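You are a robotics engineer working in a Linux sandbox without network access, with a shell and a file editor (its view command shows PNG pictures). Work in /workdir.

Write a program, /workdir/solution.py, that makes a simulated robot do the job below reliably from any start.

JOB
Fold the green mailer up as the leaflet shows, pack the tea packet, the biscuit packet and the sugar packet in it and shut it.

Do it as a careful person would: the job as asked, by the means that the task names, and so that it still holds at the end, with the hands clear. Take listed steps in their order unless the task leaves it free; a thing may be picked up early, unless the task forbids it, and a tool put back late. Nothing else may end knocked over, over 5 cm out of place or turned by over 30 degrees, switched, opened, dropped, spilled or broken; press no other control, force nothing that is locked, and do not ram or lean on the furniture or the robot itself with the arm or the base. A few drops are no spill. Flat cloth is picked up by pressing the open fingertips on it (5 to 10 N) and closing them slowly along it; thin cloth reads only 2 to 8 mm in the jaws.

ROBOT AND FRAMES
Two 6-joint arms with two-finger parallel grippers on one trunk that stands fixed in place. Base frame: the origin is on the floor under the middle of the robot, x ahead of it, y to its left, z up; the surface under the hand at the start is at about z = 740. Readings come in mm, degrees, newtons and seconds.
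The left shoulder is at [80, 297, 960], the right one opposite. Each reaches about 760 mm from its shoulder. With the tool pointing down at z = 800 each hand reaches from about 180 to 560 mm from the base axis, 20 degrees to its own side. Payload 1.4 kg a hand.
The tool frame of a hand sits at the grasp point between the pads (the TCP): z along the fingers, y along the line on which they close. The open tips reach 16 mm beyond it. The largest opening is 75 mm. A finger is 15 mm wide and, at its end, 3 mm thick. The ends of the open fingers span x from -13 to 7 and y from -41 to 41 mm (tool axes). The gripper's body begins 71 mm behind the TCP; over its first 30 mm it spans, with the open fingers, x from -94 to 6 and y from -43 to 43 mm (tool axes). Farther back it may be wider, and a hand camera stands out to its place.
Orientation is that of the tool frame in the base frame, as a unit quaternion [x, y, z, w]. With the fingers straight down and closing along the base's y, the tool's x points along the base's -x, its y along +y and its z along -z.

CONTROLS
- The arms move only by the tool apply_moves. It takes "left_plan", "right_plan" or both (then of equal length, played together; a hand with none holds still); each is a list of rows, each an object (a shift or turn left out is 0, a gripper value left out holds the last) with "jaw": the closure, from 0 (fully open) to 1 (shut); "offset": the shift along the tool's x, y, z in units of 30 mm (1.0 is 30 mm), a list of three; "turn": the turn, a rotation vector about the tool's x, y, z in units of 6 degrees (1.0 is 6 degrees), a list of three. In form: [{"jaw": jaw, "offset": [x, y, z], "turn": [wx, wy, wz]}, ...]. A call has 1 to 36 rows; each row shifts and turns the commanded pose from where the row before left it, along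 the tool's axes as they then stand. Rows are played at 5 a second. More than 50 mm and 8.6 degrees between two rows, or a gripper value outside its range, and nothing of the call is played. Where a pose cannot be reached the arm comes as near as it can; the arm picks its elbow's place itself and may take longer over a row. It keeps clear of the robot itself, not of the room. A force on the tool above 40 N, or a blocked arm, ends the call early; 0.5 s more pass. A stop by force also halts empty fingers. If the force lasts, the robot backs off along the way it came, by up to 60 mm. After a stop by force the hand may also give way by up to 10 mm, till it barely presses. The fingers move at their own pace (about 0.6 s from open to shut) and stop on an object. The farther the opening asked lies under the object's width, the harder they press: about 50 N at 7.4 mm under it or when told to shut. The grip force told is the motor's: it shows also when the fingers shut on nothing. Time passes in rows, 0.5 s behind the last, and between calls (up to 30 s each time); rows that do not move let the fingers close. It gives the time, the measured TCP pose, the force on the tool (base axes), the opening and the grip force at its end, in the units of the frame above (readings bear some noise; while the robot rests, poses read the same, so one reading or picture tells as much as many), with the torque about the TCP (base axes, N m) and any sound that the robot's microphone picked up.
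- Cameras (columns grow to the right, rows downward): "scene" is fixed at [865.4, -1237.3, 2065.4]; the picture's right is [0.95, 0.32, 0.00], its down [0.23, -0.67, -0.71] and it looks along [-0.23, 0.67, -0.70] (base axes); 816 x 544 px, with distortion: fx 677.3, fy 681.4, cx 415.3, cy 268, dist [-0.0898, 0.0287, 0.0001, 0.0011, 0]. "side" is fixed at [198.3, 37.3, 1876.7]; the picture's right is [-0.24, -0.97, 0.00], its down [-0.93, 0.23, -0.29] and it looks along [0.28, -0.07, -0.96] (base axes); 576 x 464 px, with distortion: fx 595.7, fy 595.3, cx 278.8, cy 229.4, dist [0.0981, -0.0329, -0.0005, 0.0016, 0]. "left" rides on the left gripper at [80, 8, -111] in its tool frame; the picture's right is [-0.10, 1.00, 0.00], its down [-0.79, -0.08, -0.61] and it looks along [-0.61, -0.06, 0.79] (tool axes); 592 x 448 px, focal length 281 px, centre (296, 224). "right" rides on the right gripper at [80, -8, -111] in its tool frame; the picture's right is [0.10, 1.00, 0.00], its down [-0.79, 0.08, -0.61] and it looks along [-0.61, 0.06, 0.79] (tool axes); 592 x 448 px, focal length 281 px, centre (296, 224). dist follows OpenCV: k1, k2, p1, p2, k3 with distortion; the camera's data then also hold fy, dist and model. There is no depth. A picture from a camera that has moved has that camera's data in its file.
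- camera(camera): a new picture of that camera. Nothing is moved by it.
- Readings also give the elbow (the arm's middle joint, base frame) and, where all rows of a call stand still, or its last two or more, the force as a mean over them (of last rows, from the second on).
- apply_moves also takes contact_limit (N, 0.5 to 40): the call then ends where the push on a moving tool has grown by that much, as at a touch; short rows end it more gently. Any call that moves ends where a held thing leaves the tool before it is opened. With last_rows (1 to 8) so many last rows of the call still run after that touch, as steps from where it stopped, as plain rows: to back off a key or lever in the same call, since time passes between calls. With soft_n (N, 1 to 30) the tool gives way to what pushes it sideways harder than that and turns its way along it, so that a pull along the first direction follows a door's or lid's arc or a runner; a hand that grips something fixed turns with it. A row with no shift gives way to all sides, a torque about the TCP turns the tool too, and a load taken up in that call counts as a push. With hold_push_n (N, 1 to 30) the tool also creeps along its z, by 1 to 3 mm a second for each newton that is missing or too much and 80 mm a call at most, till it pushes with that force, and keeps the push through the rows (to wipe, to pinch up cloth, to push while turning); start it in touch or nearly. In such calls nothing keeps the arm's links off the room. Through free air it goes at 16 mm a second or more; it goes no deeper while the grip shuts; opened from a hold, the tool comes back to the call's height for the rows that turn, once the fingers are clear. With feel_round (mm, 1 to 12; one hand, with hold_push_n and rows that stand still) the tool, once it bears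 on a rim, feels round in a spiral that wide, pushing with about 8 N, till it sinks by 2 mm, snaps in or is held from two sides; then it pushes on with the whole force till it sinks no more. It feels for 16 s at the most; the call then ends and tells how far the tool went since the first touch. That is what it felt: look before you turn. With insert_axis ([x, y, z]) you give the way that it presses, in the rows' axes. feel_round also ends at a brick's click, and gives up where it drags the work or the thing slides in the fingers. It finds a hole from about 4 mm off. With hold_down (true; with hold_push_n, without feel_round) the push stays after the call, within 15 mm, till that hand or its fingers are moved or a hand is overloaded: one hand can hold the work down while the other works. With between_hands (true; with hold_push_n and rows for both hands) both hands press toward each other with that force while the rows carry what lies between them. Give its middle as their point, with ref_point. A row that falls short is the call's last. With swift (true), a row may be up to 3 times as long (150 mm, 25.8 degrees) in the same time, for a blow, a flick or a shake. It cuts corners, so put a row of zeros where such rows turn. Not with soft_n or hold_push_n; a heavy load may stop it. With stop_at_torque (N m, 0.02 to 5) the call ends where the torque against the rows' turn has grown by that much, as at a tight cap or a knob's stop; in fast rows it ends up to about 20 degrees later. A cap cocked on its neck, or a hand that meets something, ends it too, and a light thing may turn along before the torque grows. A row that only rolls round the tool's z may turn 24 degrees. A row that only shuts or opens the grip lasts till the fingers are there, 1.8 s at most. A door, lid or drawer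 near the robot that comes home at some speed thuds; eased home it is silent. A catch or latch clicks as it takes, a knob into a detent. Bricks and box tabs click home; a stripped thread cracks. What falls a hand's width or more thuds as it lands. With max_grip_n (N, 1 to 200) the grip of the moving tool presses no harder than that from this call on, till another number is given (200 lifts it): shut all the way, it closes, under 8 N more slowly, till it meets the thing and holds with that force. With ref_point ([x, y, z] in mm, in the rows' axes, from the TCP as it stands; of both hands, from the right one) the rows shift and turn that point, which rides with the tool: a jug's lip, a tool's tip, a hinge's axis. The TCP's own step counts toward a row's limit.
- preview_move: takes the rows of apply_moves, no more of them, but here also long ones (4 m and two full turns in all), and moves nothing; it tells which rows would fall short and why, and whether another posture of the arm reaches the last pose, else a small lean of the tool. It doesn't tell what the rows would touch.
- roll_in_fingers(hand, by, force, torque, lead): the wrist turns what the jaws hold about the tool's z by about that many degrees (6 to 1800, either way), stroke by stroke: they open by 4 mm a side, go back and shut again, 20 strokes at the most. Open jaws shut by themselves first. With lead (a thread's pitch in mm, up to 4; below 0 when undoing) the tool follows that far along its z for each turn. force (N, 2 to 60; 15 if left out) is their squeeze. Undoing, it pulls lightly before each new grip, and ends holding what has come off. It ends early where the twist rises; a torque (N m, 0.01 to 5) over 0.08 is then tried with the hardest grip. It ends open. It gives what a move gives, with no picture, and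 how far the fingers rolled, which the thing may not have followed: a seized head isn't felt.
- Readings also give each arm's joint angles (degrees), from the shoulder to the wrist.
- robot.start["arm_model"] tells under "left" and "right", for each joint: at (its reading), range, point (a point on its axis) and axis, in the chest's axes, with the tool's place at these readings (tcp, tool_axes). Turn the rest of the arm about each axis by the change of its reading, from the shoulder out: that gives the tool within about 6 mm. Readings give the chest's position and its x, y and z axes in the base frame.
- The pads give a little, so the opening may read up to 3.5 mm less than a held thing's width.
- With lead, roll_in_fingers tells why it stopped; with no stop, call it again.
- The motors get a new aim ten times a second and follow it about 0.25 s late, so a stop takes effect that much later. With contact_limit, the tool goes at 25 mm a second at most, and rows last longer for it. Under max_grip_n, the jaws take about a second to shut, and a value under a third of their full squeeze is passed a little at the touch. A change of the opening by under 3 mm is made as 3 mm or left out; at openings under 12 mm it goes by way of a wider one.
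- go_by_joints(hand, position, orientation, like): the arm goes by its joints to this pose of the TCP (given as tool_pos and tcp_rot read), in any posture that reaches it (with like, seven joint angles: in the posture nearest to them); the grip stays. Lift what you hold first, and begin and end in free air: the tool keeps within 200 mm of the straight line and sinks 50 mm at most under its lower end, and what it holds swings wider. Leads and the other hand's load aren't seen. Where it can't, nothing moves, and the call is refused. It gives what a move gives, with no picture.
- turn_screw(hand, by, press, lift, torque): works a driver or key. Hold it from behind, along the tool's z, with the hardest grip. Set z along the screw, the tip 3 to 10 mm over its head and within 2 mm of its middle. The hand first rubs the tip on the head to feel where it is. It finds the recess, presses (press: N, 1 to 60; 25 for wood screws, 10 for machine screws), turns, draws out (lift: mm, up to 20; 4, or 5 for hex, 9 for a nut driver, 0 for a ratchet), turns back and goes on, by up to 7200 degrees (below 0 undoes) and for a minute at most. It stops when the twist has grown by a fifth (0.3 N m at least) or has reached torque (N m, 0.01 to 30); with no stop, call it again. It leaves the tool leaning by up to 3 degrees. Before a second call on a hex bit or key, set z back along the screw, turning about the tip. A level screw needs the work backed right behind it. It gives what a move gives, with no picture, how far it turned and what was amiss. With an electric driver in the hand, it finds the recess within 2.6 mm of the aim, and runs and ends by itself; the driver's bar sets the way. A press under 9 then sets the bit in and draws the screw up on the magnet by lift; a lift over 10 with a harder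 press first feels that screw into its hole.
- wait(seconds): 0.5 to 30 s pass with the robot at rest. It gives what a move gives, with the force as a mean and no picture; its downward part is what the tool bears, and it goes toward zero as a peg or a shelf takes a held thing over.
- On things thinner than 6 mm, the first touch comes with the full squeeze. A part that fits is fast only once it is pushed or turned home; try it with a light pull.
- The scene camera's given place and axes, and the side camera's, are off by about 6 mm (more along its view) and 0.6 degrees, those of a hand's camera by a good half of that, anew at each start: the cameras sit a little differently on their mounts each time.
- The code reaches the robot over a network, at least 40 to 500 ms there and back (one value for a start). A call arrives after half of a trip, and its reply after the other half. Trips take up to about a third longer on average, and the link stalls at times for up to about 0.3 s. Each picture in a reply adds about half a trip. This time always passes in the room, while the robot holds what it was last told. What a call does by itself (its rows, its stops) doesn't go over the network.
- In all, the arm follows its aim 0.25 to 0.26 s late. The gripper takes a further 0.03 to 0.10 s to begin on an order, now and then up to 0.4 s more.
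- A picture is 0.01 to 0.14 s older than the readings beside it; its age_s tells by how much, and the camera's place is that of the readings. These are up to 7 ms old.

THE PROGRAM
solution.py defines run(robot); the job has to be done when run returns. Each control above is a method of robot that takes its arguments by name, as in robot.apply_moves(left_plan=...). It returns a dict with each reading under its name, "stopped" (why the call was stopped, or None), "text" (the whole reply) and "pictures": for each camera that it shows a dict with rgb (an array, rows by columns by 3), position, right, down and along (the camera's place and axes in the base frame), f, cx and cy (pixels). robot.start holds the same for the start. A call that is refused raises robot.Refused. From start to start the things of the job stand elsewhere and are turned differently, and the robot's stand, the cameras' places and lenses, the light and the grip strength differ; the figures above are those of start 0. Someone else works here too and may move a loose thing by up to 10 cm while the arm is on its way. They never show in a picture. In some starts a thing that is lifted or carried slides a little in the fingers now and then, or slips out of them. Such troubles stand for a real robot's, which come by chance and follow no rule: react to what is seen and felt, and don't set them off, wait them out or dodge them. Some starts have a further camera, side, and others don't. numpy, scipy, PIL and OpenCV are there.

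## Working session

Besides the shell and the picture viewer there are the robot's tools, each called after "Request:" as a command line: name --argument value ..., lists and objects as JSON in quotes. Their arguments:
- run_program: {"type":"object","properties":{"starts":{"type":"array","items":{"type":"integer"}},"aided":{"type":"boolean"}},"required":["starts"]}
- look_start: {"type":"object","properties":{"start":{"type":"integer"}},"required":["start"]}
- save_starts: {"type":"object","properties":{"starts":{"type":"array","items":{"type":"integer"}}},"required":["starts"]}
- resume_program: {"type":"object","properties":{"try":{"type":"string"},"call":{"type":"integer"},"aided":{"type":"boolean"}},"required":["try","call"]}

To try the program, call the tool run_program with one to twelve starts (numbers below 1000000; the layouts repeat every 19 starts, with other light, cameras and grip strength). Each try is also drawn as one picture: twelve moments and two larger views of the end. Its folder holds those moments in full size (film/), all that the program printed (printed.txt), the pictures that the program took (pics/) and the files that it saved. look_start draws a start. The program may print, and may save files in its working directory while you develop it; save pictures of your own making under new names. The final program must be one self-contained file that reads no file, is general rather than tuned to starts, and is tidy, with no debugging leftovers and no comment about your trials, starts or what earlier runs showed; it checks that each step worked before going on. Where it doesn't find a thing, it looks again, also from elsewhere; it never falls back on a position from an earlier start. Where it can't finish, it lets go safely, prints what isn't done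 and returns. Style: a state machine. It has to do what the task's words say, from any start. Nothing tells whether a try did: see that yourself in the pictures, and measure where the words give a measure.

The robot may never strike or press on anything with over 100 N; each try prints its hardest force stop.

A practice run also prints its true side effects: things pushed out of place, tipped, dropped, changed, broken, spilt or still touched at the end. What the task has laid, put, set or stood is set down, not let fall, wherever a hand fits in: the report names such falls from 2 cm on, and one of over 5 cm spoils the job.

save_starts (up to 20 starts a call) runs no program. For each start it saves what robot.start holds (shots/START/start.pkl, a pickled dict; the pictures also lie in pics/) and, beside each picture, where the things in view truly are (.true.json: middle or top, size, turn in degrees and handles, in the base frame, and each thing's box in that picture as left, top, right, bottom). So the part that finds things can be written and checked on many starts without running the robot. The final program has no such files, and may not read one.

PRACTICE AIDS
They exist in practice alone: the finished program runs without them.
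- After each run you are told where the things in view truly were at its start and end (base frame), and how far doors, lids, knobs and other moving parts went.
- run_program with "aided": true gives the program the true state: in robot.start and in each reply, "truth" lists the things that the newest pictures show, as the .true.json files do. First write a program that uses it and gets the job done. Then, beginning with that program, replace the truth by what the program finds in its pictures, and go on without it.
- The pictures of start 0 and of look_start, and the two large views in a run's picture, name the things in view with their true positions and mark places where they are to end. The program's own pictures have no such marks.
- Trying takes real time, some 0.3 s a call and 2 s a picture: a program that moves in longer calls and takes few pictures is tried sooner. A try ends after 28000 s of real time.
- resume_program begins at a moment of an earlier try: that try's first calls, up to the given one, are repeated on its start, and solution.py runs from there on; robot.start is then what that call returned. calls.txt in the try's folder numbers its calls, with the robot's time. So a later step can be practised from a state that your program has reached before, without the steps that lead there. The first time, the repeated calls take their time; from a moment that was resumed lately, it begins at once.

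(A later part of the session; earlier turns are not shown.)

```bash
cd /workdir; wc -l src/*.py; cat src/a_base.py
```

```text
  255 src/a_base.py
  416 src/b_vision.py
  349 src/c_motion.py
  169 src/d_packets.py
  455 src/e_folding.py
  242 src/f_machine.py
 1886 total
"""Folds the green mailer from its flat blank, packs the three packets in it and shuts it.

Units are mm, degrees and newtons. The mailer's own frame has its origin under the middle of the floor,
X to the right, Y toward the lid and Z up. Motions are written for the right hand and mirrored for the left.
"""
from collections import namedtuple

import cv2
import numpy as np
from scipy.linalg import block_diag
from scipy.optimize import least_squares
from scipy.spatial.transform import Rotation

L, R = HANDS = ('left', 'right')
OTHER = {L: R, R: L}
SIDE = {L: 1, R: -1}
TABLE = 740.0
NONE = np.zeros(3)
UP = np.array([0, 0, 1.0])


# ---------------------------------------------------------------- geometry

def cs(degrees):
    return np.cos(np.radians(degrees))


def sn(degrees):
    return np.sin(np.radians(degrees))


def norm(v):
    return np.linalg.norm(v, axis=-1)


def wrap(degrees, period=360):
    return (degrees + period / 2) % period - period / 2


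def turned(vector):
    """The rotation matrix of a rotation vector in degrees."""
    return cv2.Rodrigues(np.radians(np.asarray(vector, float)))[0]


def turn_between(a, b):
    """The rotation vector, in a's axes and in degrees, that turns a into b."""
    return np.degrees(Rotation.from_matrix(a.T @ b).as_rotvec())


def rx(degrees):
    return turned([degrees, 0, 0])


def ry(degrees):
    return turned([0, degrees, 0])


def rz(degrees):
    return turned([0, 0, degrees])


# ---------------------------------------------------------------- kinematics of an arm

UPPER_ARM, FOREARM, FOREARM_BEND, WRIST = 264.0, 252.3, 13.75, 73.9
WRIST_TO_TCP = np.array([44.0, 0, 166.4])
LOWEST = np.array([-148, -88, 2, -88, 2, -118.0])
HIGHEST = np.array([173, 118, 175, 88, 178, 118.0])
TIP = np.array([0.5, 0, 15.0])
GIVE = np.degrees(1 / np.array([80, 80, 80, 20, 17, 10.0]))  # degrees per N m, in the joints' servos
FLEX = np.array([0.04, 0.04, 0.11, 0.42, 0.2, 0.8])          # degrees per N m, behind the encoders
STICK = np.array([0.38, 0.35, 0.3, 0.6, 0.65, 0.6])          # degrees by which friction holds a joint back
RUB = np.array([0.115, 0.115, 0.115, 0.4, 0.8, 0.8])         # the same per N m of load
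DRAG = np.array([0, 0, 0, 0.6, 0.1, 0.3])                    # share of a row by which a moving joint trails
JOINTS, BASE, LENS_SHIFT, LENS_TURN = slice(0, 6), slice(6, 9), slice(9, 12), slice(12, 15)  # an arm's errors
ARM_SPREAD = np.array([0.7, 1, 0.7, 2.2, 1.5, 2.2, 12, 12, 6, 4, 4, 4, 0.5, 0.5, 0.5])

Chain = namedtuple('Chain', 'p R pivots axes')


def shoulder(hand):
    return np.array([60.0, 300.0 * SIDE[hand], 960.0])


def forward(hand, q):
    """The TCP's pose, and a point on each joint's axis with that axis."""
    side = SIDE[hand]
    base = rz(-side * q[0])
    upper, fore, wrist = (base @ ry(a) for a in np.cumsum(q[1:4]))
    first = shoulder(hand) + base @ [20, 0, 0]
    elbow = first + upper @ [0, 0, UPPER_ARM]
    bend = elbow + fore @ [-FOREARM * sn(FOREARM_BEND), 0, FOREARM * cs(FOREARM_BEND)]
    centre = bend + wrist @ [0, 0, WRIST]
    axes = wrist @ rx(-side * (q[4] - 90)) @ rz(-side * q[5])
    return Chain(centre + axes @ WRIST_TO_TCP, axes, np.array([shoulder(hand), first, elbow, bend, centre, centre]),
                 np.array([-side * UP, base[:, 1], base[:, 1], base[:, 1], -side * wrist[:, 0], -side * axes[:, 2]]))


def inverse(hand, p, axes):
    """The joint angles for a TCP pose, and the degrees left to the nearest limit (below 0: out of reach)."""
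    side = SIDE[hand]
    centre = p - axes @ WRIST_TO_TCP - shoulder(hand)
    bearing = np.degrees(np.arctan2(centre[1], centre[0]))
    local = rz(-bearing) @ axes
    pitch = np.degrees(np.arctan2(local[0, 2], local[2, 2])) % 360
    swing = -np.degrees(np.arcsin(np.clip(local[1, 2], -1, 1)))
    rest = (ry(pitch) @ rx(swing)).T @ local
    out, high = np.hypot(*centre[:2]) - 20 - WRIST * sn(pitch), centre[2] - WRIST * cs(pitch)
    stretch = (out ** 2 + high ** 2 - UPPER_ARM ** 2 - FOREARM ** 2) / (2 * UPPER_ARM * FOREARM)
    elbow = np.degrees(np.arccos(np.clip(stretch, -1, 1)))
    lift = np.degrees(np.arctan2(out, high) - np.arctan2(FOREARM * sn(elbow), UPPER_ARM + FOREARM * cs(elbow)))
    q = np.array([-side * bearing, lift, elbow + FOREARM_BEND, pitch - lift - elbow - FOREARM_BEND,
                  90 - side * swing, -side * np.degrees(np.arctan2(rest[1, 0], rest[0, 0]))])
    return q, min((q - LOWEST).min(), (HIGHEST - q).min(), elbow - 15 - 100 * max(0, stretch - 1))


def moments(chain, point, force):
    """The torque (N m) about each joint of a force at a point."""
    return (np.cross(point - chain.pivots, force) * chain.axes).sum(-1) / 1000


def arm_weight(chain):
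    """The torque (N m) of the links' weight about each joint."""
    pivots = chain.pivots
    centres = np.array([pivots[1:3].mean(0), pivots[2:4].mean(0), pivots[3], pivots[4], chain.p + chain.R @ [-30, 0, -110]])
    borne = np.array([1.2, 0.8, 0.5, 0.4, 1.0])[:, None] * (np.arange(6) <= np.array([1, 2, 2, 3, 5])[:, None])
    return (borne * moments(chain, centres[:, None], -9.8 * UP)).sum(0)


def true_chain(hand, q, errors, force=NONE):
    """The arm as it truly stands at these readings, given its errors and the force that the fingertips exert."""
    chain = forward(hand, q)
    chain = forward(hand, q + errors[JOINTS] + FLEX * (arm_weight(chain) - moments(chain, fingertip(chain), force)))
    return chain._replace(p=chain.p + errors[BASE], pivots=chain.pivots + errors[BASE])


# ---------------------------------------------------------------- aims

Aim = namedtuple('Aim', 'p R w force')  # TCP pose, opening, and the force that the fingertips are to exert


def tool(tilt, azimuth, roll):
    """Tool axes: fingers down, rolled, leant toward -X by tilt, and that lean swung about Z."""
    return rz(azimuth) @ ry(tilt) @ rz(roll) @ np.diag([1.0, -1, -1])


def axes_of(attitude):
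    return tool(*attitude) if np.ndim(attitude) == 1 else attitude


def fingertip(aim):
    return aim.p + aim.R @ TIP


def blend(a, b, share):
    axes = a.R @ turned(turn_between(a.R, b.R) * share)
    tip = fingertip(a) + (fingertip(b) - fingertip(a)) * share
    return Aim(tip - axes @ TIP, axes, a.w + (b.w - a.w) * share, a.force + (b.force - a.force) * share)


def raised(aim, height):
    return aim._replace(p=aim.p + height * UP, force=NONE)


def clearance(attitude, opening=0, finger=0, toward=-UP):
    """How far the fingers' ends stand out in a direction beyond the point that is aimed."""
    across = (0, 2 * finger) if finger and opening > 5 else (-opening / 2 - 2, opening / 2 + 2)
    return max(axes_of(attitude) @ ([x, y, 16] - TIP) @ toward for x in (-4.5, 6.5) for y in across)


class Frame:
    """A place in the room. Its aims are mirrored in X for the left hand."""

    def __init__(self, origin, axes):
        self.origin, self.axes = np.array(origin, float), axes

    @property
    def yaw(self):
        return np.degrees(np.arctan2(self.axes[1, 0], self.axes[0, 0]))

    def to_room(self, xyz):
        return self.origin + np.asarray(xyz, float) @ self.axes.T

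    def from_room(self, point):
        return (point - self.origin) @ self.axes

    def aim(self, hand, xyz, attitude, opening=0, force=NONE, finger=0):
        """Puts the point between the fingertips, or with finger (1 or -1) the tip of one finger, at xyz."""
        flip = -SIDE[hand]
        mirror = self.axes @ np.diag([flip, 1.0, 1])
        axes = mirror @ axes_of(attitude) @ np.diag([1.0, flip, 1])
        point = TIP + [0, flip * finger * opening / 2, 0]
        return Aim(self.origin + mirror @ xyz - axes @ point, axes, opening, mirror @ force)

    def tip_of(self, hand, aim, finger=0):
        flip = -SIDE[hand]
        return self.from_room(aim.p + aim.R @ (TIP + [0, flip * finger * aim.w / 2, 0])) * [flip, 1, 1]


def on_table(x, y, yaw):
    return Frame([x, y, TABLE], rz(yaw))


ROOM = on_table(0, 0, -90)


# ---------------------------------------------------------------- the mailer and the packets

CARD = 3.0
Panel = namedtuple('Panel', 'parent pivot axis outline')


def cut_blank():
    """The panels as they lie in the flat blank, each with the crease that joins it to its parent."""
    def whole(half):
        return np.array(half + [(-x, y) for x, y in half[::-1]], float)

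    panels = {
        'floor': Panel(None, None, None, whole([(93.3, -59), (93.3, 59)])),
        'front': Panel('floor', (0, -59), (-1, 0), whole([(90, -131), (90, -59)])),
        'back': Panel('floor', (0, 59), (1, 0), whole([(90, 59), (90, 132)])),
        'lid': Panel('back', (0, 132), (1, 0), whole([(82, 132), (82, 246.5)])),
        'tuck': Panel('lid', (0, 246.5), (1, 0),
                      whole([(77, 246.5), (77, 294), (75.5, 301.5), (71, 308), (64.5, 312.5), (57, 314)]))}
    sides = (
        ('outer', 'floor', [(93.3, -60), (166.5, -60), (166.5, 60), (93.3, 60)]),
        ('rim', 'outer', [(166.5, -56), (173, -56), (173, 56), (166.5, 56)]),
        ('inner', 'rim', [(173, -56), (245, -53.5), (245, 53.5), (173, 56)]),
        ('front ear', 'front', [(90, -129), (119.5, -128), (144, -114.5), (144, -68), (139, -63), (90, -62.5)]),
        ('back ear', 'back', [(90, 62.5), (139, 63), (144, 68), (144, 114.5), (119.5, 128), (90, 129)]),
        ('wing', 'lid', [(82, 135), (92, 137), (101, 140.5), (112, 146.5), (122, 154), (131, 163.5), (146, 183),
                         (146, 217.5), (82, 240)]))
    for hand in HANDS:
        flip = -SIDE[hand]
        for name, parent, outline in sides:
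            panels[f'{hand} {name}'] = Panel(parent if parent in panels else f'{hand} {parent}',
                                             (flip * outline[0][0], 0), (0, -flip),
                                             np.array(outline, float)[::flip] * [flip, 1])
    return panels


PANELS = cut_blank()
CREASES = list(PANELS)[1:]
PACKETS = {'tea': (92, 54, 17), 'biscuit': (88, 48, 16), 'sugar': (72, 38, 16)}


def fold(angles, box=Frame(NONE, np.eye(3))):
    """For each panel, the frame that takes its points from the flat blank to where these crease angles put them."""
    frames = {'floor': box}
    for name in CREASES:
        panel, angle = PANELS[name], angles.get(name, 0)
        frames[name] = parent = frames[panel.parent]
        if angle:
            turn, pivot = turned(angle * np.array([*panel.axis, 0])), np.array([*panel.pivot, CARD / 2])
            frames[name] = Frame(parent.to_room(pivot - turn @ pivot), parent.axes @ turn)
    return frames
```

```bash
cd /workdir; cat src/c_motion.py
```

```text
# ---------------------------------------------------------------- moving the arms

class Halt(Exception):
    """A motion ended early, or a check within a step failed."""


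class GiveUp(Exception):
    """The job cannot be finished."""


class Arm:
    """Turns true fingertip aims into commands, allowing for joint offsets, sag, softness and friction."""

    def __init__(self, hand, readings):
        self.hand = hand
        self.errors, self.lead = np.zeros(len(ARM_SPREAD)), np.zeros(6)
        self.read(readings)
        self.sent = Aim(*self.reported, self.w, NONE)
        self.goal = self.here()

    def read(self, readings):
        self.q = np.delete(np.array(readings[f'{self.hand}_joint angles'], float), 2)
        self.w = readings[f'{self.hand}_grip_width']
        self.reported = (np.array(readings[f'{self.hand}_tool_pos'], float),
                         Rotation.from_quat(readings[f'{self.hand}_tcp_rot']).as_matrix())

    def here(self, force=NONE):
        return Aim(*true_chain(self.hand, self.q, self.errors, force)[:2], self.w, force)

    def plan(self, aim):
        """The joint readings at which the fingertips are at the aim, and the torques that its force takes."""
        q = inverse(self.hand, aim.p - self.errors[BASE], aim.R)[0]
        chain = forward(self.hand, q)
        torque = moments(chain, fingertip(chain), aim.force)
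        return q - self.errors[JOINTS] + FLEX * (torque - arm_weight(chain)), torque

    def friction(self, q, torque, lead):
        weight = arm_weight(forward(self.hand, q))
        return lead * (STICK + RUB * np.abs(weight - torque)) + [0, 0.2 - 0.03 * weight[1], -0.1, 0, 0, 0]

    def commands(self, start, path):
        result = []
        last, load = self.plan(start)
        if not start.force.any():
            last = self.q
        for k, aim in enumerate(path):
            q, torque = self.plan(aim)
            change = q - last + 0.1 * GIVE * (torque - load)
            moves = np.abs(change) > 0.08
            self.lead = np.where(moves, np.sign(change), self.lead)
            rows = [q + GIVE * torque + DRAG * (q - last)]
            if k == 0:
                rows.insert(0, np.where(moves, last, q) + GIVE * load)
            if k == len(path) - 1:
                rows.append(q + GIVE * torque)
            extra = self.friction(q, torque, self.lead)
            result += [Aim(*forward(self.hand, np.clip(row + extra, LOWEST + 0.5, HIGHEST - 0.5))[:2], aim.w, aim.force)
                       for row in rows]
            last, load = np.where(moves, q, last), np.where(moves, torque, load)
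        return result

    def nudge(self):
        """A command that takes up what is left between the fingertips and their goal."""
        missing = self.plan(self.goal)[0] - self.q
        command = inverse(self.hand, self.sent.p, self.sent.R)[0]
        moves = np.abs(missing) > 0.12
        turns = moves & (np.sign(missing) != self.lead)
        full = np.abs(self.friction(self.q, 0, np.sign(missing)))
        reverse = self.q + missing + np.sign(missing) * np.clip(np.abs(command - self.q), 0.6 * full, full)
        self.lead = np.where(moves, np.sign(missing), self.lead)
        chain = forward(self.hand, np.where(turns, reverse, command + moves * missing))
        return self.sent._replace(p=chain.p, R=chain.R)


def between(a, b, step, turn):
    """Aims from a (left out) to b, at most step mm, turn degrees and 6 N apart."""
    count = int(np.ceil(max(norm(fingertip(b) - fingertip(a)) / step, norm(turn_between(a.R, b.R)) / turn,
                            norm(b.force - a.force) / 6, 1)))
    return [blend(a, b, (k + 1) / count) for k in range(count)]


def row(a, b):
    return {'offset': (a.R.T @ (b.p - a.p) / 30).tolist(), 'turn': (turn_between(a.R, b.R) / 6).tolist(),
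            'jaw': float(np.clip(1 - b.w / 75, 0, 1))}


class Body:
    """Both arms."""

    def __init__(self, robot):
        self.robot = robot
        self.arm = {hand: Arm(hand, robot.start) for hand in HANDS}
        self.clicks = 0

    def take(self, reply):
        self.clicks += reply['text'].count('click')
        for arm in self.arm.values():
            arm.read(reply)
        return reply

    def goal(self, hand):
        return self.arm[hand].goal

    def wait(self, seconds):
        self.take(self.robot.wait(seconds=seconds))

    def go(self, hand, way, **settings):
        self.move({hand: way}, **settings)

    def move(self, ways, step=25, turn=6, hold=0, again=1, **options):
        """Takes each hand through its aims. After a stop by force it goes on once more, then raises Halt."""
        paths, commands = {}, {}
        for hand, way in ways.items():
            arm = self.arm[hand]
            aims = [arm.goal] + ([way] if isinstance(way, Aim) else way)
            paths[hand] = [aim for a, b in zip(aims, aims[1:]) for aim in between(a, b, step, turn)]
            commands[hand] = arm.commands(arm.goal, paths[hand])
            arm.goal = aims[-1]
        why = self.play(commands, hold, options)
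        if not why:
            return
        held = {hand: self.goal(hand) for hand in HANDS if hand not in ways}
        self.regain(HANDS)
        if not again or not ('passed its limit' in why or 'left the tool' in why):
            raise Halt(why)
        if held:
            self.move(held, again=0)
        rest = {hand: path[np.argmin([norm(aim.p - self.goal(hand).p) for aim in path]):] for hand, path in paths.items()}
        self.move(rest, step, turn, hold, again - 1, **options)

    def play(self, commands, hold=0, options=None):
        """Sends commanded poses as rows. Gives the reason if they were cut short."""
        poses = {hand: [self.arm[hand].sent] for hand in commands}
        for k in range(max(map(len, commands.values())) + hold):
            pairs = {hand: (poses[hand][-1], aims[min(k, len(aims) - 1)]) for hand, aims in commands.items()}
            count = int(np.ceil(max(max(norm(b.p - a.p) / 48, norm(turn_between(a.R, b.R)) / 8.4, 1)
                                    for a, b in pairs.values())))
            for hand, (a, b) in pairs.items():
                poses[hand] += [blend(a, b, (i + 1) / count) for i in range(count)]
        for first in range(0, max(map(len, poses.values())) - 1, 36):
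            part = {hand: aims[first:first + 37] for hand, aims in poses.items()}
            plans = {f'{hand}_plan': list(map(row, aims, aims[1:])) for hand, aims in part.items()}
            reply = self.take(self.robot.apply_moves(**plans, **(options or {})))
            for hand, aims in part.items():
                self.arm[hand].sent = aims[-1]
            if reply['stopped'] or 'hand out of reach' in reply['text']:
                return reply['stopped'] or 'a pose was out of reach'
        return None

    def regain(self, hands):
        """After a stop the commanded pose is unknown: sets it anew to where each hand stands."""
        for hand in hands:
            arm = self.arm[hand]
            p, axes = arm.reported
            try:
                self.take(self.robot.go_by_joints(hand=hand, position=(p + 4 * UP).tolist(),
                                                  orientation=Rotation.from_matrix(axes).as_quat().tolist()))
                p = p + 4 * UP
            except self.robot.Refused:
                pass
            arm.sent = Aim(p, axes, arm.sent.w, NONE)
            arm.goal, arm.lead = arm.here()._replace(w=arm.sent.w), np.zeros(6)

    def miss(self, hand):
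        """From the fingertips' goal to where they are."""
        arm = self.arm[hand]
        return fingertip(arm.here(arm.goal.force)) - fingertip(arm.goal)

    def settle(self, hand, within=2.0):
        for _ in range(3):
            if not within < norm(self.miss(hand)) < 20:
                break
            if self.play({hand: [self.arm[hand].nudge()]}):
                self.regain(HANDS)
                raise Halt('a hand met something')

    def grip(self, hand, opening, force=200):
        """Sets the opening, waits for the fingers, and gives the opening that they reached."""
        self.go(hand, self.goal(hand)._replace(w=opening), max_grip_n=force)
        for _ in range(4):
            before = self.arm[hand].w
            self.wait(0.5)
            if abs(self.arm[hand].w - before) < 0.5:
                break
        return self.arm[hand].w

    def rise(self, hand, height):
        """Takes the force off and lifts the fingertips straight up to this height over the table."""
        goal = self.goal(hand)
        self.go(hand, [raised(goal, 0), raised(goal, max(0, TABLE + height - fingertip(goal)[2]))], step=30)

    def sweep(self, hand, ways, step=12, share=0.8):
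        """Pushes along ways while the other hand, which holds the mailer, pushes against that."""
        other = OTHER[hand]
        hold = self.goal(other)
        for way in ways:
            count = max(1, int(sum(np.ceil(norm(b.p - a.p) / step) for a, b in zip([self.goal(hand)] + way, way))))
            forces = np.linspace(self.goal(other).force, hold.force * UP - share * way[-1].force * [1, 1, 0], count + 1)
            self.move({hand: way, other: [hold._replace(force=force) for force in forces[1:]]}, step=step)


# ---------------------------------------------------------------- finding a way through free air

# Balls (x, y, z, radius) in the tool frame that cover a finger of the shut hand, and the hand's body and camera.
FINGER_BALLS = np.array([(1, 1, 12, 5), (-6, 3, -4, 10), (-14, 6, -22, 16), (-10, 10, -45, 17), (-42, 10, -47, 17),
                         (-76, 10, -54, 17)], float)
BODY_BALLS = np.array([(x, y, -80, 27) for x in (-72, -44, -16) for y in (-23, 23)] +
                      [(-44, 0, -125, 31), (-44, 0, -165, 31), (86, 0, -120, 33), (35, 0, -132, 18)], float)
BERTH = 22


def from_trunk(points):
    beyond = points[:, ::2] - [153, 870]
    return norm(beyond.clip(0)) + beyond.max(1).clip(None, 0)


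def balls(hand, aim):
    """The centres and radii of balls that cover the hand and forearm, and the degrees left to a joint's limit."""
    q, margin = inverse(hand, aim.p, aim.R)
    chain = forward(hand, q)
    elbow, bend, centre = chain.pivots[2:5]
    finger = FINGER_BALLS + [0, aim.w / 2, 0, 0]
    held = np.vstack([finger, finger * [1, -1, 1, 1], BODY_BALLS])
    arm = np.vstack([np.linspace(elbow, bend, 6)[2:], centre + np.outer((0, 35, 70), SIDE[hand] * chain.axes[4])])
    return np.vstack([aim.p + held[:, :3] @ aim.R.T, arm]), np.r_[held[:, 3], 30, 30, 30, 45, 36, 36, 36], margin


def drawn_back(aim, distance):
    return aim._replace(p=aim.p - distance * aim.R[:, 2], force=NONE)


def route(hand, start, goal, shape, others):
    """Aims that lead from start to goal round the mailer, the trunk and the other hand's places."""
    rivals = [balls(OTHER[hand], aim)[:2] for aim in others]

    def length(a, b):
        return norm(b.p - a.p)

    def cost(a, b):
        total = length(a, b)
        for aim in between(a, b, 14, 10) if a is not b else ():
            centres, radii, margin = balls(hand, aim)
            gaps = [shape.distance(centres), centres[:, 2] - TABLE - 8, from_trunk(centres) + 8]
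            gaps += [(norm(centres[:, None] - places) - sizes).min(1) - 15 for places, sizes in rivals]
            total += ((BERTH - np.r_[(gaps - radii).min(1), 3 * margin]).clip(0) ** 3).sum() / BERTH
        return total

    def stops(aim):
        shifts = [(0, 0, 60), (0, 0, 120), (-60, 0, 60), (-90, 0, 130), (0, 100, 10), (-40, 100, 70), (0, 160, 90)]
        return ([aim, drawn_back(aim, 70), raised(drawn_back(aim, 110), 40)] +
                [aim._replace(p=aim.p + np.array(shift) * [1, SIDE[hand], 1]) for shift in shifts])

    halfway = forward(hand, (inverse(hand, start.p, start.R)[0] + inverse(hand, goal.p, goal.R)[0]) / 2)
    halfway = [raised(Aim(halfway.p, halfway.R, goal.w, NONE), height) for height in (0, 50)]
    exits = [(cost(start, a), a) for a in stops(start) + halfway]
    entries = [(cost(b, goal), b) for b in stops(goal) + halfway]
    best, way = np.inf, None
    for ends, a, b in sorted(((out + back, a, b) for out, a in exits for back, b in entries),
                             key=lambda option: option[0] + length(*option[1:])):
        if ends + length(a, b) >= best:
            break
        total = ends + cost(a, b)
        if total < best:
            best, way = total, [a] * (a is not start) + [b] * (b is not goal and b is not a) + [goal]
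    return way


# ---------------------------------------------------------------- looking

LOOKS = (((190, 320, 200), (30, -40, -60)), ((170, 340, 230), (25, -50, -50)), ((250, 340, 250), (10, -90, 0)))
REST = (330, 290, 190), (15, 0, -60)
SURVEY = (((350, 230, 280), (25, -90, 0), 75), ((350, 210, 240), (15, -45, -50), 75), ((150, 260, 290), (30, -90, -50), 75),
          ((330, 430, 230), (25, -90, 0), 75))
CALIBRATION = (((210, 280, 200), (60, -20, -140)), ((160, 400, 90), (50, -90, -40)), ((70, 450, 120), (15, -40, -50)),
               ((140, 440, 120), (15, 10, 10)), ((170, 290, 120), (40, -40, 40)), ((240, 490, 150), (55, -30, 40)),
               ((60, 400, 90), (60, 10, 0)))


def either(name, low, high):
    """The angles that a crease may have, as choices for the tracker."""
    return [{name: angle} for angle in range(low, high + 1, 4)]


class Job(Body):
    """The arms together with what is known of the things on the table."""

    def __init__(self, robot):
        super().__init__(robot)
        self.tracker = Tracker()
        self.packets = {}
        self.packed = []
        self.expected, self.choices = {}, None
        self.tries = {}

    @property
    def box(self):
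        return on_table(*self.tracker.box.origin[:2], self.tracker.box.yaw)

    def angle(self, name):
        return self.tracker.angles[name]

    def attempt(self, what, limit):
        self.tries[what] = self.tries.get(what, 0) + 1
        if self.tries[what] > limit:
            raise GiveUp(f'could not {what}')

    def expect(self, angles=None, *choices):
        """Notes what the coming step should do to the creases, and what else it may do; a look follows the step."""
        self.expected, self.choices = angles or {}, choices

    def fly(self, goals, **settings):
        """Takes the force off, and each hand through free air to its goal."""
        shape, ways = Shape(self.tracker.box or ROOM, self.tracker.angles), {}
        for hand, goal in goals.items():
            start, other = raised(self.goal(hand), 0), self.goal(OTHER[hand])
            ways[hand] = ([start] * bool(self.goal(hand).force.any()) +
                          route(hand, start, goal, shape, [goals.get(OTHER[hand], other)]))
        self.move(ways, step=40, turn=8, **settings)

    def make_room(self, hand):
        """Takes the other hand out of this hand's way."""
        self.fly({OTHER[hand]: ROOM.aim(OTHER[hand], *REST)})

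    def view(self, camera):
        picture = self.robot.camera(camera=camera)['pictures'][camera]
        return self.tracker.place(View(picture, camera, self.arm[camera].w) if camera in HANDS else View(picture))

    def views_from(self, pose, hands=HANDS):
        self.fly({hand: ROOM.aim(hand, *pose) for hand in hands}, hold=2)
        return [self.view(hand) for hand in hands]

    def calibrate(self, views):
        self.tracker.calibrate(views)
        for arm, errors in zip(self.arm.values(), self.tracker.errors):
            arm.errors = errors
            arm.goal = arm.here()._replace(w=arm.goal.w)

    def look(self):
        """Finds the mailer and its creases anew with both hand cameras."""
        self.tracker.angles.update(self.expected)
        for pose in LOOKS:
            views = self.views_from(pose)
            self.tracker.follow(views, self.choices)
            if self.tracker.confirmed > 0.5:
                self.choices = None
                return views
        raise GiveUp('the mailer is not in a shape that can be recognised')
```

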